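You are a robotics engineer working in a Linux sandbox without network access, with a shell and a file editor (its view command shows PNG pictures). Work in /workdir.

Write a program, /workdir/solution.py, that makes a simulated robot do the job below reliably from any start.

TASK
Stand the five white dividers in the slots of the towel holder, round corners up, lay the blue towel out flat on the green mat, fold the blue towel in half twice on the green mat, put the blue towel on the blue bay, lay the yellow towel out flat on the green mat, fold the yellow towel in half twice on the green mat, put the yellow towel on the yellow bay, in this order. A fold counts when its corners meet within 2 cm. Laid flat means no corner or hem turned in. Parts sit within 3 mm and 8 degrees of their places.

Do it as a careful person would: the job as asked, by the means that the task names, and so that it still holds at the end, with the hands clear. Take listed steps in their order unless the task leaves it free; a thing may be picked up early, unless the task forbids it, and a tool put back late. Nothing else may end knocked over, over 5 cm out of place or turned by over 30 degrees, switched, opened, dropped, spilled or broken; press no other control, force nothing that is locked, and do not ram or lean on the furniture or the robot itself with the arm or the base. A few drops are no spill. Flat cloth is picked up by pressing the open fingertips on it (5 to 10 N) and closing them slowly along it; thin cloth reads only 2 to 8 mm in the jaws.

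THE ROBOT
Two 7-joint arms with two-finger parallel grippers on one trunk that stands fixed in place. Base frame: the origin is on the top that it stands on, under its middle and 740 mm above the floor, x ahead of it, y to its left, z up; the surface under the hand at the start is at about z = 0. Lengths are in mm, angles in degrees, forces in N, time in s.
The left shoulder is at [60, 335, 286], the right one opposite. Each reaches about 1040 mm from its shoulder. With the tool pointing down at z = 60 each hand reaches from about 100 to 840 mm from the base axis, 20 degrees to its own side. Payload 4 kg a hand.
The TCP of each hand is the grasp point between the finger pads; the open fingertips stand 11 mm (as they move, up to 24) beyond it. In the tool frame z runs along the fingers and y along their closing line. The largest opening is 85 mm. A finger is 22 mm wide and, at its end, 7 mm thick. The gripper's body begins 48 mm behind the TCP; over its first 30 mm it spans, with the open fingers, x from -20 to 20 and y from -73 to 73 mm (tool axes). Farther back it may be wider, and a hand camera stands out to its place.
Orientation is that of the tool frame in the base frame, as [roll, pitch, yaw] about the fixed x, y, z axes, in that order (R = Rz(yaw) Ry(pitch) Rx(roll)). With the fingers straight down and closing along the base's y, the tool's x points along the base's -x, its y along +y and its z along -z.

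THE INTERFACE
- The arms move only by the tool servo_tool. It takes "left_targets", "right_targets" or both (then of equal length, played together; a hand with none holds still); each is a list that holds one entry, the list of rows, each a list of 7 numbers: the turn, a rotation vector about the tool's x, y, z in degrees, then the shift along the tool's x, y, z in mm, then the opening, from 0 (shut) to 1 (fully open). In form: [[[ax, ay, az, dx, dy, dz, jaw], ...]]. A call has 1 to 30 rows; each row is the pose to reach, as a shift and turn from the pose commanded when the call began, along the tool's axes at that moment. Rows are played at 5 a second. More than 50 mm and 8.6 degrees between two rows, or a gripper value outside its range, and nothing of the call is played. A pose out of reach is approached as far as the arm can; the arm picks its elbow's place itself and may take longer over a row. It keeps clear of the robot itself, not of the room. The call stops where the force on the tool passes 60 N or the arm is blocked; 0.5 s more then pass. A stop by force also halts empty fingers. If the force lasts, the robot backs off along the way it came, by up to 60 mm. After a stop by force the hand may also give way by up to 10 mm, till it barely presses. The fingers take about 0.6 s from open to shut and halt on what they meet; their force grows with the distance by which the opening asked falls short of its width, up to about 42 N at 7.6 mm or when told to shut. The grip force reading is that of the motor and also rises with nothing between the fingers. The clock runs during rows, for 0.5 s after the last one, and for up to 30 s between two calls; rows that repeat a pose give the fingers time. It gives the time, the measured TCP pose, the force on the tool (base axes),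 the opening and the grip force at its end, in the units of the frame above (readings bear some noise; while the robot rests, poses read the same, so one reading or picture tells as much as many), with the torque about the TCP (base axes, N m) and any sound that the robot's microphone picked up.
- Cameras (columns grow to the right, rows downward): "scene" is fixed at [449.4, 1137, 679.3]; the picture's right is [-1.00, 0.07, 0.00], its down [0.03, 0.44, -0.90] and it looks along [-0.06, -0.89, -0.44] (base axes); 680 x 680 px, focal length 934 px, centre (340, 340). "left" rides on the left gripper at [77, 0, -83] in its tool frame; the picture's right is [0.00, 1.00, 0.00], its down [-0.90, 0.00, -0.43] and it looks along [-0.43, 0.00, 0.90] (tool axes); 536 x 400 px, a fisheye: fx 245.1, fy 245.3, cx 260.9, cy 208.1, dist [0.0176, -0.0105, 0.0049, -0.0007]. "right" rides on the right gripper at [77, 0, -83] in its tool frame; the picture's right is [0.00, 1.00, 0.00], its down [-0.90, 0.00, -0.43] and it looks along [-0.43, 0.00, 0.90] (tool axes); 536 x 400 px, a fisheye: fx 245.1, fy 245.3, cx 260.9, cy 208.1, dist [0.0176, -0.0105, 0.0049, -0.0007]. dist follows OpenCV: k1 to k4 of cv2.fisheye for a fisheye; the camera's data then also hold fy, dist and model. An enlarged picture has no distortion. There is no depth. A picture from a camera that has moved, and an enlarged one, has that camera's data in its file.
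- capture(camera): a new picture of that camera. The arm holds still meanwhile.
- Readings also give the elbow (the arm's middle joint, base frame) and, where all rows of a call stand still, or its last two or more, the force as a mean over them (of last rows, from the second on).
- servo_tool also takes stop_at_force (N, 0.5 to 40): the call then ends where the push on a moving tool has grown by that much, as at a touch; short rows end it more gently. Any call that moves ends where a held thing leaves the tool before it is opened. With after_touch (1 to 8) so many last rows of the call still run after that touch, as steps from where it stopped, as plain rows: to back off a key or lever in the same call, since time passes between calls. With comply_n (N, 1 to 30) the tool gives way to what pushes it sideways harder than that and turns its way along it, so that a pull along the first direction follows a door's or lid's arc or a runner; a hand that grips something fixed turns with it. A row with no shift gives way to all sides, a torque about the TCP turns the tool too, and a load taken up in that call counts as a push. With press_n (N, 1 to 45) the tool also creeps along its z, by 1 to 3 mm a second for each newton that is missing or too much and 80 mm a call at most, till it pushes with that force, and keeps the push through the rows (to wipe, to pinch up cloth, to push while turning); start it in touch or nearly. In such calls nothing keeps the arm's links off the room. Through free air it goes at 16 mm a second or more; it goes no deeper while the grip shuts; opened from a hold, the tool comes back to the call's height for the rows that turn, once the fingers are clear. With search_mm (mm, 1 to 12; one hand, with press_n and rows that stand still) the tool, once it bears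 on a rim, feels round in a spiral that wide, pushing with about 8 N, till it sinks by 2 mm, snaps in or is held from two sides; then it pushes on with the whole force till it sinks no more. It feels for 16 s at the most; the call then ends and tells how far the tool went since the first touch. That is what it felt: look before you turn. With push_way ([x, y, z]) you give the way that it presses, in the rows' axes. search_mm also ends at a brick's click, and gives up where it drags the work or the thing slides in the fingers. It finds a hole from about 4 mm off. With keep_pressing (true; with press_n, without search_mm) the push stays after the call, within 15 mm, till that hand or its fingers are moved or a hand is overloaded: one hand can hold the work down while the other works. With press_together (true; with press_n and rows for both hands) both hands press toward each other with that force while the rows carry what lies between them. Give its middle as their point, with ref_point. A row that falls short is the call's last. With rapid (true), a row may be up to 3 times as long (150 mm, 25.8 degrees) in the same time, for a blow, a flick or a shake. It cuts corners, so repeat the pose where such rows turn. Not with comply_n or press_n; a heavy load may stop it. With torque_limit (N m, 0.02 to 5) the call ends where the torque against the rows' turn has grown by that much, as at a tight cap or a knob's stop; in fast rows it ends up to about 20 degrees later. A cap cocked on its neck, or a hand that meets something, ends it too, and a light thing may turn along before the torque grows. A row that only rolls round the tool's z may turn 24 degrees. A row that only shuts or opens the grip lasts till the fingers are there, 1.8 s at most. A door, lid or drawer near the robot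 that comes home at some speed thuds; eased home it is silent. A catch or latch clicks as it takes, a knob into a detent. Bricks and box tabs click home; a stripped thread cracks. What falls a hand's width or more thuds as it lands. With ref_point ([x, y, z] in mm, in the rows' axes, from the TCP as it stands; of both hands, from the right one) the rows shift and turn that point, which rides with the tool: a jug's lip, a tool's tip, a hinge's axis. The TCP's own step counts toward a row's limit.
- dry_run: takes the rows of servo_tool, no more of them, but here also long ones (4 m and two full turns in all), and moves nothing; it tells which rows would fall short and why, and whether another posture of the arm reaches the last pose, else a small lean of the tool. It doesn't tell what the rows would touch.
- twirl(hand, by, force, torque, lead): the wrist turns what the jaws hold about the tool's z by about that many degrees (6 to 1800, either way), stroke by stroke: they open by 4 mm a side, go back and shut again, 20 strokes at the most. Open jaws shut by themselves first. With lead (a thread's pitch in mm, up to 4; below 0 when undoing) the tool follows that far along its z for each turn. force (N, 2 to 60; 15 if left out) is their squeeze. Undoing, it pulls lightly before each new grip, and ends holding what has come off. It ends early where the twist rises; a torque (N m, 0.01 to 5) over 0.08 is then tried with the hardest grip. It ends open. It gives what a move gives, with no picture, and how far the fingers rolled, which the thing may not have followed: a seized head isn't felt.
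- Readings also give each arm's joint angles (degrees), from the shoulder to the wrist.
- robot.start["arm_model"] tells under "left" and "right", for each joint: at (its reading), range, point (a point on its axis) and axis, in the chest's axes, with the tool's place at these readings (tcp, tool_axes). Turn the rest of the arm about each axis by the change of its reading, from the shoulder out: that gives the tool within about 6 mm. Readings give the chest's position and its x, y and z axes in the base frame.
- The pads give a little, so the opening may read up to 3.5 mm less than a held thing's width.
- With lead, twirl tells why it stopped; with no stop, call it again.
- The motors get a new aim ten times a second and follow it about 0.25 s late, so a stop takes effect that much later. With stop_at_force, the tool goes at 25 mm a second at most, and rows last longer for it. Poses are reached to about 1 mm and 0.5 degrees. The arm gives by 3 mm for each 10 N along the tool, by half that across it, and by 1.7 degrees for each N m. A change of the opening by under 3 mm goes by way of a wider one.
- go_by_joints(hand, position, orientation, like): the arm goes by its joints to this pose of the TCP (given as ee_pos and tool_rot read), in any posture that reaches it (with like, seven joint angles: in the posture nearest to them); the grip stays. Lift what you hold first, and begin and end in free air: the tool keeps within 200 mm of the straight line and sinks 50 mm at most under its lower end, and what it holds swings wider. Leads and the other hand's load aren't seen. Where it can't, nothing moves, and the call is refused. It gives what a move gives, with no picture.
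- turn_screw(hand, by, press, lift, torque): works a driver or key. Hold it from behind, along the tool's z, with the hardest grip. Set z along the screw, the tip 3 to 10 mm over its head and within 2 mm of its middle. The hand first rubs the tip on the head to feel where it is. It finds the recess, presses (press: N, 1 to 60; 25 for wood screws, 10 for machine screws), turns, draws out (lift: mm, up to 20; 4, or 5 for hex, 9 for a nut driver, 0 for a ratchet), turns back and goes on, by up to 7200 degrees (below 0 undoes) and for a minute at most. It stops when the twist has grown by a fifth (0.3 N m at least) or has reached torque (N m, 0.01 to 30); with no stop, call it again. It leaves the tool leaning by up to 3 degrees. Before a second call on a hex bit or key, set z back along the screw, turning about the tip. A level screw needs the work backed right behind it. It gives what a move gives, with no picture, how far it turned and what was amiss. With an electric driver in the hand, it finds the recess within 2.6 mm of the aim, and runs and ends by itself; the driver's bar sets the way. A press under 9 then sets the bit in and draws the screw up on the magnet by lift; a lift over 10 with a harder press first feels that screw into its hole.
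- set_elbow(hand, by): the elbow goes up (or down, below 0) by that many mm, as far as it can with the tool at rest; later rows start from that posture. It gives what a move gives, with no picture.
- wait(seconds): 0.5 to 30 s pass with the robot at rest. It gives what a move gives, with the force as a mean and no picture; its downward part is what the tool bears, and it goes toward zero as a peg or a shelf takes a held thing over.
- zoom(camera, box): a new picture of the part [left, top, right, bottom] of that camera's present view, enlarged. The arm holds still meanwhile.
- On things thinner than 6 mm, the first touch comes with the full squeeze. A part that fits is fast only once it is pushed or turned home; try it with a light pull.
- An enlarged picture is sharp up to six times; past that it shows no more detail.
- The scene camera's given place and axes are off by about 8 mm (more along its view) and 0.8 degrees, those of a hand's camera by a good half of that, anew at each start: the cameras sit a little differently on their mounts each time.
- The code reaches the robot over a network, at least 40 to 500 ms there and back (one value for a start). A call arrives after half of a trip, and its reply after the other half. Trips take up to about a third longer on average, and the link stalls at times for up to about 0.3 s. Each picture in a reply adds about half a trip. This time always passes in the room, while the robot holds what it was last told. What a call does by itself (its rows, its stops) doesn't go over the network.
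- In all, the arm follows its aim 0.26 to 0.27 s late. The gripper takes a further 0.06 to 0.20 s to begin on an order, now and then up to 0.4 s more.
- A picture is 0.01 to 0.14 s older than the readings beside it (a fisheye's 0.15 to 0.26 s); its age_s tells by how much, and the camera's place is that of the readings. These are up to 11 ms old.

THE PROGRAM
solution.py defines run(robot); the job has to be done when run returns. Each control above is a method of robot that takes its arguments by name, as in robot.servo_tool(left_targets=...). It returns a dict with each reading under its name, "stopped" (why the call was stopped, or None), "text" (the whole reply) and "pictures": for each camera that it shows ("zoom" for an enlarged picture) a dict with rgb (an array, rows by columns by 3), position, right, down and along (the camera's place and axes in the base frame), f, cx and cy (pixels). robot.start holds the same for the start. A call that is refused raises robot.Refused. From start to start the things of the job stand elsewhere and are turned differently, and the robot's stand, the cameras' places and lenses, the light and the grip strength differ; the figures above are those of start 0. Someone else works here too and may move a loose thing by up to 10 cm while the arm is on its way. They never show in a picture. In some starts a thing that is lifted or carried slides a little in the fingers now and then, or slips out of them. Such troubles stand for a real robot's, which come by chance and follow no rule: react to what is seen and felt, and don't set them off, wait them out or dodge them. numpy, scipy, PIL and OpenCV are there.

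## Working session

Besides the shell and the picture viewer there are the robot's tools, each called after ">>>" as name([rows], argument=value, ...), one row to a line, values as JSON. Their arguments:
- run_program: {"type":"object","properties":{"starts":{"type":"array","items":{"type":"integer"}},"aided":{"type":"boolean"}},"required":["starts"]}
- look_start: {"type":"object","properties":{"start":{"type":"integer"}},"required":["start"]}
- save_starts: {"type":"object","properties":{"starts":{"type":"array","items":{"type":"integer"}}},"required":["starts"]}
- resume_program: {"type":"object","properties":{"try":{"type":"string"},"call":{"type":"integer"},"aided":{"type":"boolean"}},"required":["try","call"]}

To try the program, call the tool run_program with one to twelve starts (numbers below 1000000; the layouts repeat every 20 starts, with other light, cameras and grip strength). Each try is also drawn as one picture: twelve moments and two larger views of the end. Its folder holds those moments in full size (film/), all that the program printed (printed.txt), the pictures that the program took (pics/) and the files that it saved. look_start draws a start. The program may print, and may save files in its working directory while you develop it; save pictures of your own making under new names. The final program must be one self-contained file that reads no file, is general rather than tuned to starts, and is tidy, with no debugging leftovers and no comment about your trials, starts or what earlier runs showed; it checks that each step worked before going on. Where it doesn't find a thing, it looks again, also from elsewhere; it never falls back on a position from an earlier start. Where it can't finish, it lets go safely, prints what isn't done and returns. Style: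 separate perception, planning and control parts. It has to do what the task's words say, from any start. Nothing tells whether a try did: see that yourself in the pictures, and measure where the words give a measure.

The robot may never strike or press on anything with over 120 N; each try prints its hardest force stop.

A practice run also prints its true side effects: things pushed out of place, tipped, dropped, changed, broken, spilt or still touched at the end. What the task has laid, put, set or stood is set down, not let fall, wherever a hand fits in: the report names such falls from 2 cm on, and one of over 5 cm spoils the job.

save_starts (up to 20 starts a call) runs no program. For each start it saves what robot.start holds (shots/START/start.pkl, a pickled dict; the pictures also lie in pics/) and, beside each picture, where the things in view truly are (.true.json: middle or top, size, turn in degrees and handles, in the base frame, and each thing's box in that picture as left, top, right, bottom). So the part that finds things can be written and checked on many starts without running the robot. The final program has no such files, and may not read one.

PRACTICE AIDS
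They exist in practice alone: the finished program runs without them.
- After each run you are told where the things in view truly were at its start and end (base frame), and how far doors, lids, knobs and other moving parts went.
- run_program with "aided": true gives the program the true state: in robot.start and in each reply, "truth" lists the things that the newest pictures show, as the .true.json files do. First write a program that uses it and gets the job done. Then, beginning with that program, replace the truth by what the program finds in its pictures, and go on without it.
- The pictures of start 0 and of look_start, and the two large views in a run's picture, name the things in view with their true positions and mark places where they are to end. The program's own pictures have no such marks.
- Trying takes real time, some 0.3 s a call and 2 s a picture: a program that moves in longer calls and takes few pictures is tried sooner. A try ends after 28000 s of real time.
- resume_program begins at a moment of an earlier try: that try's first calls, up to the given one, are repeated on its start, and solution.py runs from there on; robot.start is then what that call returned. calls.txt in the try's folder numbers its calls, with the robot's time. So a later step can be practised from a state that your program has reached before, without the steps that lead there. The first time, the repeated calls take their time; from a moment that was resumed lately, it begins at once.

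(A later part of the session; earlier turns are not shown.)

```bash
cd /workdir && wc -l src/*.py && cat src/a_head.py src/c_planning.py
```

```text
  141 src/a_head.py
  446 src/b_perception.py
  286 src/c_planning.py
  134 src/d_control.py
  640 src/e_job.py
 1647 total
"""Stand five dividers in the towel holder, then spread, fold and put away two towels.

Parts: geometry, perception (pictures to places), planning (places to hand paths), control (paths
to the robot) and the job that ties them together. Lengths are in mm, angles in degrees, forces in N.
"""
from contextlib import suppress
from dataclasses import dataclass
from itertools import permutations

import cv2
import numpy as np
from scipy import ndimage
from scipy.optimize import least_squares
from scipy.signal import find_peaks
from scipy.spatial.transform import Rotation
from scipy.stats import siegelslopes

# The robot.
HANDS = ("left", "right")
SIDE = {"left": 1, "right": -1}
SHOULDER = {hand: np.array([60.0, 335.0 * side, 286.0]) for hand, side in SIDE.items()}
TOOL_DOWN = np.diag([-1.0, 1.0, -1.0])
WRIST_TO_TCP = 310.0
WRIST_NEAREST = 266.0
WRIST_RANGE = 166.0
OPEN = 85.0
FINGER_WIDTH, FINGER_THICKNESS = 22.0, 7.0
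TRAVEL_Z = 190.0

# The sizes of the things.
DIVIDER_LENGTH, DIVIDER_HEIGHT, DIVIDER_THICKNESS, DIVIDER_RADIUS = 160.0, 75.0, 6.0, 16.0
STAND_FLOOR, STAND_PITCH = 6.0, 42.0
HOLDER_FLOOR, HOLDER_RAIL = 12.0, 26.0
TOWEL_SIDE, LAYER, PRESSED_LAYER = 278.0, 6.0, 2.7

# The holder in its own frame: x runs from its open front to its back, y from yellow to blue.
BAYS = {"blue": (0.0, 98.0), "yellow": (0.0, -98.0)}
BAY_PAINT = np.array([164.0, 150.0])
BOARD_MIDDLE, BOARD_SIZE = np.array([10.0, 0.0]), np.array([208.0, 412.0])
SLOTS = ((7.0, -196.0, 0.0), (103.0, -98.0, 90.0), (7.0, 0.0, 0.0),
         (103.0, 98.0, 90.0), (7.0, 196.0, 0.0))


class Setback(Exception):
    """A step did not work out; the caller may try again."""


# ---------------------------------------------------------------------------------------------
# Geometry
# ---------------------------------------------------------------------------------------------

def length(vector):
    return np.linalg.norm(vector, axis=-1)


def unit(vector):
    return vector / (length(vector)[..., None] + 1e-9)


def way(angle):
    return np.array([np.cos(np.radians(angle)), np.sin(np.radians(angle))])


def heading(vector):
    return np.degrees(np.arctan2(vector[1], vector[0]))


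def nearest_angle(angle, to, period=360.0):
    return to + (angle - to + period / 2) % period - period / 2


def box_distance(points, size):
    """Signed distance of points from the rim of a box about the origin, negative inside."""
    return (np.abs(points) - np.asarray(size) / 2).max(axis=-1)


@dataclass
class Frame:
    """A place on the table and the heading of its x axis."""
    origin: np.ndarray
    angle: float = 0.0

    @property
    def axes(self):
        return np.array([way(self.angle), way(self.angle + 90)])

    def world(self, points):
        return self.origin + np.asarray(points, float) @ self.axes

    def local(self, points):
        return (np.asarray(points, float) - self.origin) @ self.axes.T

    def child(self, x, y, angle=0.0):
        return Frame(self.world([x, y]), self.angle + angle)


def off_board(places, holder):
    """How far places lie outside the holder's board."""
    return box_distance(holder.local(places) - BOARD_MIDDLE, BOARD_SIZE)


# A hand's pose is an array that can be interpolated: the TCP, the yaw about the vertical (not
# wrapped, as the wrist has end stops), the lean of the fingers as a level vector, the opening.
XY, XYZ, Z, YAW, LEAN, JAW = slice(0, 2), slice(0, 3), 2, 3, slice(4, 6), 6


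def pose(xy, z, yaw, jaw, lean=(0.0, 0.0)):
    return np.array([*xy, z, yaw, *lean, jaw], float)


def altered(q, shift=(0.0, 0.0), rise=0.0, jaw=None):
    return pose(q[XY] + shift, q[Z] + rise, q[YAW], q[JAW] if jaw is None else jaw, q[LEAN])


def swing(lean):
    return Rotation.from_rotvec([lean[1], -lean[0], 0.0], degrees=True).as_matrix()


def tool_axes(q):
    return swing(q[LEAN]) @ Rotation.from_euler("z", q[YAW], degrees=True).as_matrix() @ TOOL_DOWN


def pose_from_axes(tcp, axes, yaw_near, jaw):
    fingers = axes[:, 2]
    lean = np.degrees(np.arctan2(length(fingers[:2]), -fingers[2])) * way(heading(fingers))
    yaw = heading((swing(lean).T @ axes @ TOOL_DOWN)[:, 0])
    return pose(tcp[:2], tcp[2], nearest_angle(yaw, yaw_near), jaw, lean)


def pose_with(tool_point, xy, z, yaw, jaw, lean=(0.0, 0.0)):
    """The pose that brings a point given in the tool's frame to a place."""
    q = pose(xy, z, yaw, jaw, lean)
    q[XYZ] -= tool_axes(q) @ tool_point
    return q


def tip_reach(jaw):
    """How far the fingertips stand beyond the TCP; they swing on links of 57 mm."""
    return np.sqrt(57.0 ** 2 - (jaw / 2 - 6.0) ** 2) - 32.8


# ---------------------------------------------------------------------------------------------
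# Planning
# ---------------------------------------------------------------------------------------------

DIVIDER_HELD = 72.0      # from the TCP down to the lower edge of a freshly gripped divider
DIVIDER_JAW = 26.0       # fits between the dividers in their stand
SHALLOW = 21.0           # how much higher the hand is when it holds a divider by its very edge
OFF_MIDDLE = 52.0        # where the left hand holds a divider, to leave room for the right one


@dataclass
class Pinch:
    """How to take up an edge: how deep, how hard to press and how far the fingers lean at most."""
    layers: int
    depth: float
    press: float
    lean: float
    least_opening: float


CORNER_PINCH = Pinch(1, 42.0, 8.0, 5.0, 1.0)
FOLD_PINCH = Pinch(1, 42.0, 8.0, 5.0, 1.0)
END_PINCH = Pinch(2, 46.0, 8.0, 10.0, 4.5)
STACK_PINCH = Pinch(4, 62.0, 9.0, 12.0, 11.0)
CORNER_LAID = 42.0
BEYOND = {'left': 5.0, 'right': 15.0}
LAY_LEAN, LAY_RISE = 25.0, 12.0
FOLD_SHIFT = 10.0
FOLD_WIDTH = 278.0
END_LAID = 38.0
END_BIAS = 58.0
END_AHEAD = 4.0
STACK_HOLDS = {"left": 42.0, "right": -26.0}
END_HOLDS = None
APART = {"left": 19.0, "right": 13.0}
DRAG = 0.0
CREEP = 0.0
LOOSE = 0.0
ARC = 0.38
SKIM, SKIM_FOLD = 1.5, 1
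TRAIL = (*[(-180, 310)] * 5, (-120, 245), (78, 72))


def yaw_for(hand, xy, yaw, wanted, period=180.0):
    """Among the yaws that repeat with this period, the nearest to `wanted` that the wrist allows."""
    middle = heading(xy - SHOULDER[hand][:2]) + 180.0 * SIDE[hand]
    options = nearest_angle(yaw, middle, period) + period * np.array([-1, 0, 1])
    best = min(options, key=lambda y: (max(abs(y - middle), WRIST_RANGE), abs(y - wanted)))
    return np.clip(best, middle - WRIST_RANGE, middle + WRIST_RANGE)


def within_reach(hand, q):
    """Lean the hand about its fingertips where the wrist would come too near its shoulder."""
    tip = np.array([0.0, 0.0, tip_reach(q[JAW])])
    place = q[XYZ] + tool_axes(q) @ tip
    toward = unit(SHOULDER[hand][:2] - q[XY])
    for _ in range(6):
        wrist = q[XYZ] - WRIST_TO_TCP * tool_axes(q)[:, 2]
        lack = WRIST_NEAREST - length(wrist - SHOULDER[hand])
        if lack < 0.5:
            break
        lean = q[LEAN] + toward * np.degrees(lack / WRIST_TO_TCP)
        q = pose_with(tip, place[:2], place[2], q[YAW], q[JAW], lean)
    return q


def rows_through(start, waypoints, step):
    """Rows that lead the hands together through waypoints, each a dict of hand to pose."""
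    rows, here = [], dict(start)
    for waypoint in waypoints:
        there = {**here, **waypoint}
        count = 1
        for hand in there:
            change = there[hand] - here[hand]
            turn = np.hypot(change[YAW], length(change[LEAN]))
            turn += 0.4 * min(abs(change[YAW]), length(change[LEAN]))
            count = max(count, length(change[XYZ]) / step, turn / 7.6, abs(change[JAW]) / 12.0)
        for share in np.linspace(0.0, 1.0, int(np.ceil(count)) + 1)[1:]:
            rows.append({h: here[h] + (there[h] - here[h]) * share for h in there})
        here = there
    return rows


def together(paths):
    """Waypoints from equally long lists of poses, one list for each hand."""
    return [dict(zip(paths, poses)) for poses in zip(*paths.values())]


def rest_pose(hand):
    return pose(SHOULDER[hand][:2] + [400.0, 50.0 * SIDE[hand]], 270.0, 135.0 * SIDE[hand], OPEN)


def overhead_pose(mount, xy, height, yaw, pitch=13.0, jaw=OPEN):
    """The camera straight above a place, pitched so that the open fingers stay out of the way."""
    return pose_with(mount.place, xy, height, yaw, jaw, pitch * way(yaw + 180))


def calibration_poses(hand, mount, mat):
    """Views of the mat that differ in place, height and yaw."""
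    side = SIDE[hand]
    views = ((0, 190, 430, 90, 4), (60, -60, 290, 120, 25), (-40, 20, 440, 180, 10),
             (130, 30, 330, 200, 30), (0, 120, 400, 270, 25), (10, -90, 380, 250, 20))
    return [overhead_pose(mount, mat.origin + [x, y * side], z, yaw * side, pitch)
            for x, y, z, yaw, pitch in views]


def divider_pose(frame, bottom, jaw, tilt=0.0, shift=0.0):
    """The hand on a divider whose +x bottom corner is at this height, that end tilted down."""
    corner = np.array([DIVIDER_LENGTH / 2, 0.0, DIVIDER_HELD])
    return pose_with(corner, frame.world([DIVIDER_LENGTH / 2 + shift, 0.0]), bottom,
                     frame.angle - 180.0, jaw, -tilt * way(frame.angle))


def righting_path(top, slot):
    """Take a divider by its very edge and use it to push upright the one that leans on it from a slot."""
    edge = np.array([0.0, 0.0, DIVIDER_HELD + SHALLOW - DIVIDER_HEIGHT])
    along, across = slot.local(top.origin)
    tilt = np.arcsin(np.clip((across - STAND_PITCH) / DIVIDER_HEIGHT, 0.0, 0.2))
    steps = ((across, 25, tilt, DIVIDER_JAW), (across, 0, tilt, DIVIDER_JAW), (across + 30 * tilt, 30, tilt, 0),
             (STAND_PITCH, 30, 0, 0), (DIVIDER_THICKNESS + 1, 30, 0, 0), (20, 30, 0, 0), (20, 95, 0, 0))
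    return [pose_with(edge, slot.world([along, y]), STAND_FLOOR + DIVIDER_HEIGHT + rise, top.angle - 180.0,
                      jaw, np.degrees(lean) * way(top.angle - 90.0)) for y, rise, lean, jaw in steps]


def plate_pose(plate, yaw, along, gap, jaw):
    """The hand square over a lying divider, its fingertips short of it by a gap."""
    middle = (along * np.cos(np.radians(yaw - plate.angle)), 0.0, tip_reach(max(jaw, DIVIDER_HEIGHT)) + gap)
    return pose_with(middle, plate.origin, plate.z, yaw, jaw, plate.lean)


def handover_pose(hand, place, jaw, back=0.0):
    """The left hand holds a divider across its width, slanted; the right one is at its top edge."""
    middle = {"left": (-OFF_MIDDLE, 0.0, tip_reach(DIVIDER_HEIGHT) - DIVIDER_THICKNESS / 2 + 1),
              "right": (0.0, 0.0, DIVIDER_HELD - DIVIDER_HEIGHT / 2)}[hand]
    return pose_with(np.add(middle, (0.0, 0.0, back)), place.origin, 170.0, place.angle + 180.0 * SIDE[hand],
                     jaw, 45.0 * way(place.angle - 90.0 * SIDE[hand]))


@dataclass
class Hold:
    """A hand at a point of a towel's edge, its jaws closing along the way into the cloth."""
    edge: np.ndarray
    inward: float
    yaw: float
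    pitch: float = 0.0

    def finger_at(self, finger, depth, z, jaw, lean=0.0):
        """The inner (+1) or outer (-1) fingertip this far inside the edge, leaning inward."""
        side = finger * np.sign(way(self.yaw + 90) @ way(self.inward))
        tip = np.array([0.0, side * jaw / 2, tip_reach(jaw)])
        z += FINGER_WIDTH / 2 * np.sin(np.radians(self.pitch))
        return pose_with(tip, self.edge + depth * way(self.inward), z, self.yaw, jaw,
                         lean * way(self.inward) + self.pitch * way(self.yaw))


def side_by_side(edge, places):
    """Holds for both hands on one short edge: they lean apart and have their cameras outside."""
    middle = np.mean(list(places.values()))
    yaws = {hand: edge.angle - 90 * np.sign(y - middle) for hand, y in places.items()}
    return {hand: Hold(edge.world([0.0, y]), edge.angle, nearest_angle(yaws[hand], 140 * SIDE[hand]),
                       APART[hand]) for hand, y in places.items()}


def pinch_path(hold, pinch):
    """The inner fingertip rests on the cloth while the outer one slides in under the edge."""
    top, path = pinch.layers * PRESSED_LAYER, []
    for jaw in np.r_[np.ones(4), np.linspace(1.0, 0.0, 15), np.zeros(2)] * min(pinch.depth + 10.0, OPEN):
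        gap = max(jaw, (pinch.layers - 1) * LAYER)
        lean = min(pinch.lean, np.degrees(np.arcsin(top / (gap + FINGER_THICKNESS))))
        path.append(altered(hold.finger_at(1, pinch.depth, top + 2, gap, lean), jaw=jaw))
    return path


def laying_path(hold, depth, layers_below):
    """Lay a held edge down leaning, open, and draw the lower finger out from under it."""
    z = layers_below * LAYER + FINGER_THICKNESS * np.sin(np.radians(LAY_LEAN)) + LAY_RISE
    return [hold.finger_at(-1, inside, z + rise, jaw, LAY_LEAN) for inside, rise, jaw in
            ((depth, 3, 0.0), (depth - 3, 0, 30.0), (depth - 6, 0, 30.0), (-10, 3, 30.0))]


def smoothing_path(hold, layers):
    """Stroke outward just over a laid edge, which takes out the curl that the jaws have left."""
    z = layers * LAYER + SKIM
    return [hold.finger_at(1, inside, z + rise, jaw) for inside, rise, jaw in
            ((15, 30, 30.0), (55, 30, 0.0), (55, 0, 0.0), (50, 0, 0.0), (-12, 0, 0.0), (-12, 25, 0.0))]


def turning_path(packet, goal):
    """Open fingertips on the diagonal through a folded towel's corners slide it round as a whole."""
    start, end = (pose(place.world([15.0, -15.0]), 15.0 + tip_reach(OPEN), place.angle + 225, OPEN)
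                  for place in (packet, goal))
    return [start + (end - start) * share for share in np.clip(np.arange(-3, 21) / 19, 0, 1)]


def carrying_path(hold, goal, side):
    """Peel a folded towel off the mat, carry it over the dividers and trail it into its bay."""
    depth = STACK_PINCH.depth
    hang = side - depth + 25
    clear = hang + HOLDER_FLOOR + DIVIDER_HEIGHT + 10
    down = ((135, hang + 15), (140, hang - 15), (110, hang - 40), (depth - DRAG, 27))
    return [hold.finger_at(1, depth + 10, 52, 0.0, STACK_PINCH.lean),
            hold.finger_at(1, hang, hang, 0.0), hold.finger_at(1, hang, clear, 0.0),
            goal.finger_at(1, 80, clear, 0.0),
            *[goal.finger_at(1, inward, HOLDER_FLOOR + z, 0.0) for inward, z in down]]


def release_path(hold, pinch, floor):
    """The inner fingertip keeps the layers in place while the outer one lets their edge sink."""
    z = floor + pinch.layers * PRESSED_LAYER + 3
    steps = ((0, 0, 0), (7, 0, 15), (7, 0, 30), (7, 1, 50), (7, 1, 70), (7, 1, OPEN),
             (7, 13, OPEN), (-5, 18, OPEN), (-5, 45, OPEN))
    return [hold.finger_at(1, pinch.depth - DRAG + inward + CREEP * max(jaw - 15, 0) / 70, z + rise + LOOSE, jaw) for inward, rise, jaw in steps]


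def parting_path(q):
    """From side by side with the other hand: up, then away from it and from the robot."""
    up = altered(q, rise=170.0 - q[Z])
    return [up, pose(q[XY] - 100.0 * way(q[YAW]) + [max(0.0, 380.0 - q[0]), 0.0], 230.0, q[YAW], OPEN)]


def abreast(track, x, z, width, yaws):
    """Both hands, shut, side by side across a track."""
    return {hand: pose(track.world([x, SIDE[hand] * width / 2]), z, yaws[hand], 0.0) for hand in HANDS}


def arc(start, end):
    """The way of an edge that is folded over: low enough not to drag the half that stays."""
    span = length(end[XY] - start[XY])
    shares = (1 - np.cos(np.linspace(0.0, np.pi, 25)[1:])) / 2
    heights = np.abs(np.sin(np.pi * shares)) ** 0.8
    return [altered(start + (end - start) * share, rise=ARC * span * height)
            for share, height in zip(shares, heights)]


def has_room(rim, holder):
    """Whether a hand can pinch at a place of a towel's rim without touching the holder."""
    hand = [(x, y) for x in (-55.0, 10.0, 80.0) for y in (-28.0, 28.0)]
    return off_board(rim.world(hand), holder).min() > 0


def cloth_side(corner, other_end):
    """+1 or -1 by the side the cloth lies on if an edge can run from a corner to a place, else 0."""
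    spread = nearest_angle(corner.angle - heading(other_end - corner.origin), 0.0)
    return int(np.sign(spread)) if 10 < abs(spread) < 72 else 0


def free_edge(cloth, ahead, holder):
    """The corners of an edge that lies free from end to end, one for each hand; or None."""
    edges = []
    for left, right in permutations([c for c in cloth.corners() if has_room(c, holder)], 2):
        edge = Frame(left.origin, heading(right.origin - left.origin))
        span, side = length(right.origin - left.origin), cloth_side(left, right.origin)
        askew = abs(nearest_angle(edge.angle + 90 - ahead, 0.0))
        if askew < 75 and -42 < span - TOWEL_SIDE < 15 and side * cloth_side(right, left.origin) < 0:
            bow = max(abs(edge.local(cloth.rim(left.origin, side * run).origin)[1])
                      for run in range(20, int(span), 20))
            doubt = left.doubt + right.doubt + abs(span - TOWEL_SIDE) / 10 + bow / 4
            if doubt < 11:
                edges.append((doubt + askew / 30 - 1.5 * side, {"left": left, "right": right}))
    return min(edges, key=lambda edge: edge[0])[1] if edges else None


def trailing_corners(cloth, held, holder):
    """The tips of a trailed towel; true corners are those that hung lowest, so they come first."""
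    corners = [c for c in cloth.corners() if has_room(c, holder)]
    return sorted(corners, key=lambda c: c.doubt - length(c.origin - held) / 25)


def quad_corner(quad, index):
    """The frame of a quadrangle's corner, facing inward."""
    sides = unit(quad[[index - 1, (index + 1) % 4]] - quad[index])
    return Frame(quad[index], heading(sides.sum(axis=0)))


def rim_beside_tail(kite, held):
    """A place on the rim well off the diagonal that runs from the held corner to the far one."""
    tail = length(kite.points - held).argmax()
    rim = kite.points.take(tail + np.arange(220), axis=0, mode="wrap")
    aside = -Frame(rim[0], heading(held - rim[0])).local(rim)[:, 1]
    return kite.rim(rim[np.argmax(aside >= min(72.0, aside.max() - 22))])


def hold_on(hand, rim, wanted_yaw, period=180.0):
    return Hold(rim.origin, rim.angle, yaw_for(hand, rim.origin, rim.angle - 90, wanted_yaw, period))
```

```bash
cd /workdir && cat src/d_control.py && sed -n 1,322p src/e_job.py
```

```text
# ---------------------------------------------------------------------------------------------
# Control
# ---------------------------------------------------------------------------------------------

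class Arms:
    """The two arms with their grippers and cameras."""

    def __init__(self, robot):
        self.robot = robot
        self.reading = robot.start
        self.jaw = {hand: min(OPEN, self.opening(hand)) for hand in HANDS}
        self.lens = {hand: robot.start["pictures"][hand] for hand in HANDS}
        self.mount = {}
        for hand, lens in self.lens.items():
            q = self.pose(hand)
            camera = np.column_stack([lens["right"], lens["down"], lens["along"]])
            self.mount[hand] = Mount(tool_axes(q).T @ (lens["position"] - q[XYZ]),
                                     tool_axes(q).T @ camera)

    def pose(self, hand):
        tcp = np.array(self.reading[f"{hand}_ee_pos"], float)
        axes = Rotation.from_euler("xyz", self.reading[f"{hand}_tool_rot"], degrees=True)
        wrist = self.reading[f"{hand}_joint angles"][6]
        yaw_near = heading(tcp - SHOULDER[hand]) + SIDE[hand] * (180.0 - wrist)
        return pose_from_axes(tcp, axes.as_matrix(), yaw_near, self.jaw[hand])

    def opening(self, hand):
        return self.reading[f"{hand}_opening"]

    def holds(self, hand):
        return self.jaw[hand] == 0 and self.opening(hand) > 0.9

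    def move(self, waypoints, step=45.0, insist=True, **options):
        """Go through the waypoints; True if a stop asked for with stop_at_force ended the move."""
        origin = {hand: self.pose(hand) for hand in HANDS if any(hand in w for w in waypoints)}
        rows = rows_through(origin, waypoints, step) if origin else []
        rows = rows_through(origin, [{h: within_reach(h, q) for h, q in row.items()}
                                     for row in rows], 49.0)
        for first in range(0, len(rows), 30):
            batch = rows[first:first + 30]
            targets = {f"{hand}_targets": [[self._row(origin[hand], row[hand]) for row in batch]]
                       for hand in origin}
            try:
                self.reading = self.robot.servo_tool(**targets, **options)
            except self.robot.Refused as refusal:
                raise Setback(str(refusal)) from refusal
            origin = batch[-1]
            self.jaw.update({hand: q[JAW] for hand, q in origin.items()})
            stopped = self.reading["stopped"]
            if stopped and "stop_at_force" in options and "force" in stopped:
                return True
            if stopped:
                raise Setback(stopped)
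        slack = 30.0 if "press_n" in options else 15.0
        for hand, goal in origin.items():
            if length(self.pose(hand)[XYZ] - goal[XYZ]) > slack:
                if not insist:
                    raise Setback(f"the {hand} hand fell short of its goal")
                self.go(hand, goal, step=8.0, insist=False, stop_at_force=10.0)
        return False

    def go(self, hand, *poses, **options):
        return self.move([{hand: q} for q in poses], **options)

    def travel(self, goals, height=TRAVEL_Z, **options):
        """Go to the goals, over whatever stands on the table."""
        paths = {}
        for hand, goal in goals.items():
            here = self.pose(hand)
            twisted = abs(self.reading[f"{hand}_joint angles"][2]) > 30
            if twisted and here[Z] > TRAVEL_Z and not self.holds(hand):
                self._untwist(hand, here)
            paths[hand] = [altered(here, rise=max(0.0, height - here[Z])),
                           altered(goal, rise=max(0.0, height - goal[Z])), goal]
        self.move(together(paths), **options)

    def squeeze(self, hand, jaw=0.0):
        """Order an opening at once, without easing toward it."""
        self.jaw[hand] = jaw
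        self.go(hand, *[self.pose(hand)] * 2)

    def settle(self, hand, goal):
        """Take out what a long move has left of its error."""
        for _ in range(2):
            if np.abs(self.pose(hand)[XYZ] - goal[XYZ]).max() > 0.7:
                self.go(hand, goal, goal)

    def rest(self, *hands):
        away = [h for h in hands if length(self.pose(h)[XYZ] - rest_pose(h)[XYZ]) > 20]
        try:
            self.travel({hand: rest_pose(hand) for hand in away})
        except Setback:
            for hand in away:
                self._untwist(hand, rest_pose(hand))

    def look(self, hand, spread=35.0):
        """A view of what lies straight below the hand's camera, about `spread` degrees each way."""
        self.reading = self.robot.wait(seconds=0.5)
        q, lens, mount = self.pose(hand), self.lens[hand], self.mount[hand]
        below = -(tool_axes(q) @ mount.axes)[2]
        off_axis = np.arctan2(length(below[:2]), below[2])
        middle = [lens["cx"], lens["cy"]] + lens["f"] * off_axis * unit(below[:2])
        size = np.array(lens["rgb"].shape[1::-1])
        half = min(lens["f"] * np.radians(spread), size.min() / 2)
        middle = np.clip(middle, half, size - half)
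        box = [int(round(edge)) for edge in (*(middle - half), *(middle + half))]
        return View(self.robot.zoom(camera=hand, box=box)["pictures"]["zoom"], q, mount)

    def look_from(self, hand, xy, height, yaw=None, spread=35.0):
        yaw = 135.0 * SIDE[hand] if yaw is None else yaw
        jaw, clear = (0.0, TRAVEL_Z) if self.holds(hand) else (OPEN, 130.0)
        self.travel({hand: overhead_pose(self.mount[hand], xy, height, yaw, jaw=jaw)}, height=clear)
        return self.look(hand, spread)

    def _untwist(self, hand, goal):
        """Go to a pose by the joints, ending with the elbow straight over the arm."""
        joints = self.reading[f"{hand}_joint angles"]
        azimuth = heading(goal[XYZ] - SHOULDER[hand])
        wrist = 180.0 - SIDE[hand] * (goal[YAW] - azimuth)
        like = [-SIDE[hand] * azimuth, 20.0, 0.0, np.clip(joints[3], 60.0, 120.0), 0.0, 70.0, wrist]
        orientation = Rotation.from_matrix(tool_axes(goal)).as_euler("xyz", degrees=True)
        with suppress(self.robot.Refused):
            self.reading = self.robot.go_by_joints(
                hand=hand, position=goal[XYZ].tolist(), orientation=orientation.tolist(),
                like=[float(angle) for angle in like])

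    @staticmethod
    def _row(origin, q):
        back = tool_axes(origin).T
        turn = Rotation.from_matrix(back @ tool_axes(q)).as_rotvec(degrees=True)
        shift = back @ (q[XYZ] - origin[XYZ])
        return [float(v) for v in (*turn, *shift, np.clip(q[JAW] / OPEN, 0.0, 1.0))]


# ---------------------------------------------------------------------------------------------
# The job
# ---------------------------------------------------------------------------------------------

def lookouts(hand):
    """Places to look down from, on this hand's side of the table first."""
    return [np.array([x, y * SIDE[hand]]) for x, y in ((440.0, 300.0), (380.0, 0.0),
                                                      (600.0, 380.0), (330.0, 420.0), (600.0, 0.0))]


class Table:
    """Where the mat and the holder are; finding the mat also calibrates the hand cameras."""

    def __init__(self, arms):
        self.arms = arms
        arms.travel({h: overhead_pose(arms.mount[h], lookouts(h)[0], 480.0, 90.0 * SIDE[h], 0.0)
                     for h in HANDS})
        found = find_mat([arms.look(hand, 40.0) for hand in HANDS])
        if not found:
            raise Setback("the green mat is not in view")
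        self.mat, self.mat_size = found
        for hand, other in (HANDS, HANDS[::-1]):
            views = []
            for q in calibration_poses(hand, arms.mount[hand], self.mat):
                arms.move([{hand: q, other: rest_pose(other)}])
                views.append(arms.look(hand, 38.0))
            arms.mount[hand], self.mat, self.mat_size = calibrate(views, arms.mount[hand], *find_mat(views))
            arms.rest(hand)
        self.find_holder()

    def find_holder(self):
        self.holder = self.search("right", find_holder, "towel holder")

    def holder_stayed(self, view):
        """Refresh the holder's place from a view; False if it is not about where it was."""
        before = self.holder
        self.holder = fit_holder(view, before) or before
        return self.holder is not before and length(self.holder.origin - before.origin) < 8

    def search(self, hand, finder, name):
        for place in lookouts(hand):
            found = finder(self.arms.look_from(hand, place, 450.0, 180.0 * SIDE[hand]))
            if found:
                return found
        raise Setback(f"the {name} is not in view")


class Dividers:
    """Moves the dividers from their stand into the holder's slots with the right hand."""
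    hand = "right"

    def __init__(self, arms, table):
        self.arms, self.table = arms, table
        self.places, self.filled = [], []
        self.source = self.lost = None
        self.offset = self.rise = 0.0

    def fill(self, slot):
        """Stand a divider in a slot; one that has slipped may have landed there by itself."""
        for attempt in range(TRIES):
            try:
                divider = self._in_slot(slot) if attempt else None
                proud = self._press_on(divider) if divider else None
                if proud is None:
                    self._take_next()
                elif proud < 2.5 and abs(self.table.holder.child(*slot).local(divider.origin)[1]) < 3.5:
                    self.filled.append(slot)
                    self.lost = None
                    return
                else:
                    self._take(divider, HOLDER_FLOOR)
                self._insert(slot)
            except Setback as setback:
                print(f"divider: {setback}")
                self._let_go()
        raise Setback("a divider could not be stood in its slot")

    def _take_next(self):
        """Take up the divider that has left the hand, else the next of the stand, else one that lies."""
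        if self.lost:
            upright = self._sight(self.lost, STAND_FLOOR)
            seated = [self.table.holder.child(*slot) for slot in self.filled]
            if upright and all(length(upright.origin - other.origin) > 10 for other in seated):
                return self._take(upright, STAND_FLOOR)
            if len(self.places) > 1 and leans_on_neighbour(self._look_along(self.source, STAND_FLOOR), self.source):
                return self._take_from_under()
            lying = self._sight_lying(self.hand, self.lost.origin)
            if lying and off_board(lying.origin, self.table.holder) < DIVIDER_HEIGHT:
                return self._take_lying(lying)
        upright = self._next_in_stand()
        if upright:
            return self._take(upright, STAND_FLOOR)
        for place in lookouts(self.hand):
            lying = self._sight_lying(self.hand, place)
            if lying:
                return self._take_lying(lying)
        raise Setback("no more dividers are in view")

    def _look_along(self, place, floor):
        self.arms.travel({self.hand: divider_pose(place.child(3.0, 0.0), floor + 72, DIVIDER_JAW)}, height=140.0)
        return self.arms.look(self.hand, 32.0)

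    def _sight(self, guess, floor):
        """Look at a place from above and return the frame of the divider that stands there."""
        for _ in range(3):
            found = find_top_edge(self._look_along(guess, floor), guess, floor + DIVIDER_HEIGHT)
            if not found:
                return None
            along, across = np.abs(guess.local(found.origin))
            if along < 6 and across < 2.5 and abs(found.angle - guess.angle) < 2:
                break
            guess = found
        return found

    def _next_in_stand(self):
        for _ in range(2):
            if not self.places:
                stand = self.table.search(self.hand, find_stand, "divider stand")
                self.places = [stand.child(0.0, STAND_PITCH * i) for i in range(-2, 3)]
            while self.places:
                found = self._sight(self.places[0], STAND_FLOOR)
                if found:
                    self.places = [found.child(0.0, STAND_PITCH * i) for i in range(len(self.places))]
                    self.source = found
                    return found
                self.places.pop(0)
        return None

    def _in_slot(self, slot):
        """The frame of the divider that stands in or on a slot, or None."""
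        for _ in range(3):
            view = self._look_along(self.table.holder.child(*slot), HOLDER_FLOOR)
            if self.table.holder_stayed(view):
                return find_top_edge(view, self.table.holder.child(*slot), HOLDER_FLOOR + DIVIDER_HEIGHT)
            self.table.find_holder()
        raise Setback("the holder does not stay in its place")

    def _press_on(self, divider):
        """Press lightly on a divider in the holder: how far it stands proud, or None if nothing is there."""
        arms = self.arms
        top = pose(divider.origin, HOLDER_FLOOR + DIVIDER_HEIGHT + tip_reach(0.0), divider.angle - 180, 0.0)
        arms.go(self.hand, altered(top, rise=18), step=15.0)
        touched = arms.go(self.hand, altered(top, rise=-5), step=3.0, stop_at_force=3.0)
        proud = arms.pose(self.hand)[Z] - top[Z]
        arms.go(self.hand, altered(top, rise=30, jaw=DIVIDER_JAW))
        print("seated", touched, proud)
        return proud if touched else None

    def _grip(self, above, grip):
        arms, hand = self.arms, self.hand
        arms.go(hand, above, step=20.0)
        if arms.go(hand, grip, step=5.0, stop_at_force=4.0):
            raise Setback("the fingers met something on their way down")
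        arms.settle(hand, grip)
        arms.go(hand, *[altered(grip, jaw=0.0)] * 3)
        if not 2.0 < arms.opening(hand) < 9.0:
            arms.squeeze(hand, DIVIDER_JAW)
            self.lost = None
            raise Setback("no divider between the fingers")

    def _take(self, divider, floor):
        """Grip and lift a standing divider, noting how far off its middle it is held."""
        grip = divider_pose(divider, floor, DIVIDER_JAW)
        self._grip(altered(grip, rise=45), grip)
        held = self.arms.pose(self.hand)
        self.offset, self.rise = divider.local(held[XY])[0], 0.0
        self.arms.go(self.hand, altered(held, rise=TRAVEL_Z - held[Z]), step=20.0)

    def _insert(self, slot):
        arms, hand, table = self.arms, self.hand, self.table
        for _ in range(4):
            arms.travel({hand: divider_pose(table.holder.child(*slot), TRAVEL_Z - DIVIDER_HELD, 0.0)}, step=35.0)
            if not table.holder_stayed(arms.look(hand, 36.0)):
                table.find_holder()
            elif self._lower(table.holder.child(*slot).child(self.offset, 0.0), HOLDER_FLOOR + self.rise):
                self._open(hand)
                return
        raise Setback("it does not go into its slot")

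    def _lower(self, aim, floor):
        """Lower the held divider into a slot; False if it does not go in."""
        arms, hand = self.arms, self.hand
        above = divider_pose(aim, floor + 30, 0.0)
        if arms.go(hand, above, step=5.0, stop_at_force=6.0):
            return False
        arms.settle(hand, above)
        arms.go(hand, divider_pose(aim, floor - 5, 0.0), step=3.0, stop_at_force=5.0)
        print("seat", arms.pose(hand)[Z] - DIVIDER_HELD - floor)
        return arms.pose(hand)[Z] - DIVIDER_HELD < floor + 4 or self._feel_in(aim, floor)

    def _feel_in(self, aim, floor):
        """Dip one corner into the slot, slide it to the slot's end, then lower the other corner."""
        arms, hand, tilt = self.arms, self.hand, 6.0
        clear = arms.pose(hand)[Z] - DIVIDER_HELD + 18
        arms.go(hand, divider_pose(aim, clear, 0.0), divider_pose(aim, clear, 0.0, tilt, -5.0), step=8.0)
        arms.go(hand, divider_pose(aim, floor - 8, 0.0, tilt, -5.0), step=3.0, stop_at_force=4.0)
        low = arms.pose(hand)[Z] - divider_pose(aim, 0.0, 0.0, tilt)[Z] + 2.5
        arms.go(hand, divider_pose(aim, low, 0.0, tilt, -5.0))
        touched = arms.go(hand, divider_pose(aim, low, 0.0, tilt, 7.0), step=0.6, stop_at_force=1.5)
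        shift = (arms.pose(hand)[XY] - divider_pose(aim, 0.0, 0.0, tilt)[XY]) @ way(aim.angle) - 0.3
        print("feel", low, touched, shift)
        if touched:
            level = ((low, tilt), (low, 0.0), (low - 10, 0.0))
            arms.go(hand, *[divider_pose(aim, z, 0.0, angle, shift) for z, angle in level], step=2.0, stop_at_force=7.0)
        return touched

    def _open(self, hand):
        """Open a hand where it is and note that place for finding the divider again."""
        here = self.arms.pose(hand)
        self.lost = Frame(here[XY], here[YAW] - 180 * SIDE[hand])
        self.arms.squeeze(hand, np.clip(self.arms.opening(hand) + 20, DIVIDER_JAW, OPEN))

    def _let_go(self):
        """Set down what a hand still holds: an upright divider in the stand, a flat one on the mat."""
        arms = self.arms
        for hand in HANDS:
            with suppress(Setback):
                if arms.holds(hand) and not all(map(arms.holds, HANDS)):
                    if arms.opening(hand) > DIVIDER_JAW:
                        self._lay_on_mat(hand, 180.0 * SIDE[hand])
                    else:
                        arms.travel({hand: divider_pose(self.source, TRAVEL_Z - DIVIDER_HELD, 0.0)}, step=35.0)
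                        self._lower(self.source, STAND_FLOOR + self.rise)
            with suppress(Setback):
                if arms.jaw[hand] == 0:
                    self._open(hand)
        arms.rest("left")

    def _take_from_under(self):
        """Take the divider that a slipped one leans on, righting that one on the way."""
        arms, hand = self.arms, self.hand
        top = self._sight(self.source.child(0.0, STAND_PITCH + 10), STAND_FLOOR)
        if not top:
            raise Setback("the divider that it leans on is not in view")
        above, grip, *away = righting_path(top, self.source)
        self._grip(above, grip)
        self.source, self.offset, self.rise = self.source.child(0.0, STAND_PITCH), 0.0, SHALLOW
        arms.go(hand, *away, step=5.0)

    def _sight_lying(self, hand, place):
        """Look round a place for a divider that lies flat, then at it from close by."""
        for height in (430.0, 270.0):
            found = find_lying(self.arms.look_from(hand, place, height, 180.0 * SIDE[hand]))
            if not found:
                return None
            place = found.origin
        print("lying", found.origin, found.z, found.angle, found.lean)
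        return found

    def _grip_across(self, hand, plate, places):
        """Grip a lying divider by its long edges and lift it; returns the hand's yaw against it."""
        arms = self.arms
        yaw = yaw_for(hand, plate.origin, plate.angle, 180.0 * SIDE[hand])
        arms.travel({hand: plate_pose(plate, yaw, places[0], 90, OPEN)})
        for along in places:
            near = plate_pose(plate, yaw, along, 15, OPEN)
            if arms.go(hand, near, step=5.0, stop_at_force=4.0):
                continue
            arms.settle(hand, near)
            arms.go(hand, plate_pose(plate, yaw, along, -10, OPEN), step=2.0, stop_at_force=2.5)
            gap = 15.5 - length(arms.pose(hand)[XYZ] - near[XYZ])
            if gap < 0:
                break
            arms.go(hand, near)
        else:
            self._drag_clear(hand, plate, yaw)
            raise Setback("there is no room for the fingers beside it")
        snug = plate_pose(plate, yaw, along, gap, DIVIDER_HEIGHT - 9)
        arms.go(hand, altered(snug, jaw=OPEN), snug, snug)
        print("across", gap, arms.opening(hand))
        if arms.opening(hand) < DIVIDER_HEIGHT - 6:
            raise Setback("the fingers missed its edges")
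        arms.squeeze(hand)
        arms.go(hand, altered(snug, rise=TRAVEL_Z - 50 - snug[Z], jaw=0.0), step=15.0)
        return yaw - plate.angle

    def _drag_clear(self, hand, plate, yaw):
        """Draw a lying divider sideways under the fingertips, away from the nearest slot."""
        arms = self.arms
        slots = np.array([self.source.origin, *(self.table.holder.child(*slot).origin for slot in SLOTS)])
        side = max((-1, 1), key=lambda s: length(slots - plate.world([0.0, 45.0 * s])).min())
        low = pose(plate.origin, plate.z + tip_reach(0.0) - 6, yaw, 0.0)
        arms.go(hand, altered(low, rise=30, jaw=OPEN), altered(low, rise=30), step=15.0)
        arms.go(hand, low, step=3.0, stop_at_force=3.0)
        here = arms.pose(hand)
        there = altered(here, 22.0 * side * plate.axes[1])
        arms.go(hand, here, here, there, step=2.0, press_n=5.0)
        arms.go(hand, altered(there, rise=40, jaw=DIVIDER_JAW))

    def _lay_on_mat(self, hand, yaw):
        arms = self.arms
        low = pose(self.table.mat.origin, tip_reach(DIVIDER_HEIGHT), yaw, 0.0)
        arms.travel({hand: altered(low, rise=30)}, height=TRAVEL_Z - 50, step=25.0)
        arms.go(hand, low, step=2.0, stop_at_force=5.0)
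        self._open(hand)

    def _take_lying(self, plate):
        """Lay a divider on the mat, where the left hand takes it and holds its top edge out to the right."""
        arms, mat = self.arms, self.table.mat
        yaw = self._grip_across("right", plate, (0.0, -30.0, 30.0, -OFF_MIDDLE, OFF_MIDDLE)) + mat.angle + 180
        self._lay_on_mat("right", yaw_for("right", mat.origin, yaw, -180.0, 360.0))
        arms.rest("right")
        found = self._sight_lying("left", mat.origin)
        if not found or abs(nearest_angle(found.angle - mat.angle, 180.0) - 180) > 45:
            raise Setback("it does not lie on the mat as it was laid")
        self._grip_across("left", Plate(found.origin, found.angle, DIVIDER_THICKNESS / 2), (-OFF_MIDDLE,))
        place = mat.child(50.0, -30.0)
        arms.travel({"left": handover_pose("left", place, 0.0),
                     "right": handover_pose("right", place, DIVIDER_JAW, 70.0)}, step=25.0)
        arms.settle("left", handover_pose("left", place, 0.0))
        if arms.go("right", handover_pose("right", place, DIVIDER_JAW), step=5.0, stop_at_force=4.0):
            raise Setback("the right hand's fingers met its edge")
        arms.squeeze("right")
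        print("handover", arms.opening("right"), arms.reading["right_ft_force"])
        if not arms.holds("right"):
            raise Setback("the right hand missed it")
        self._open("left")
        arms.go("left", handover_pose("left", place, OPEN, 90.0), step=15.0)
        arms.rest("left")
        self.offset = self.rise = 0.0
```

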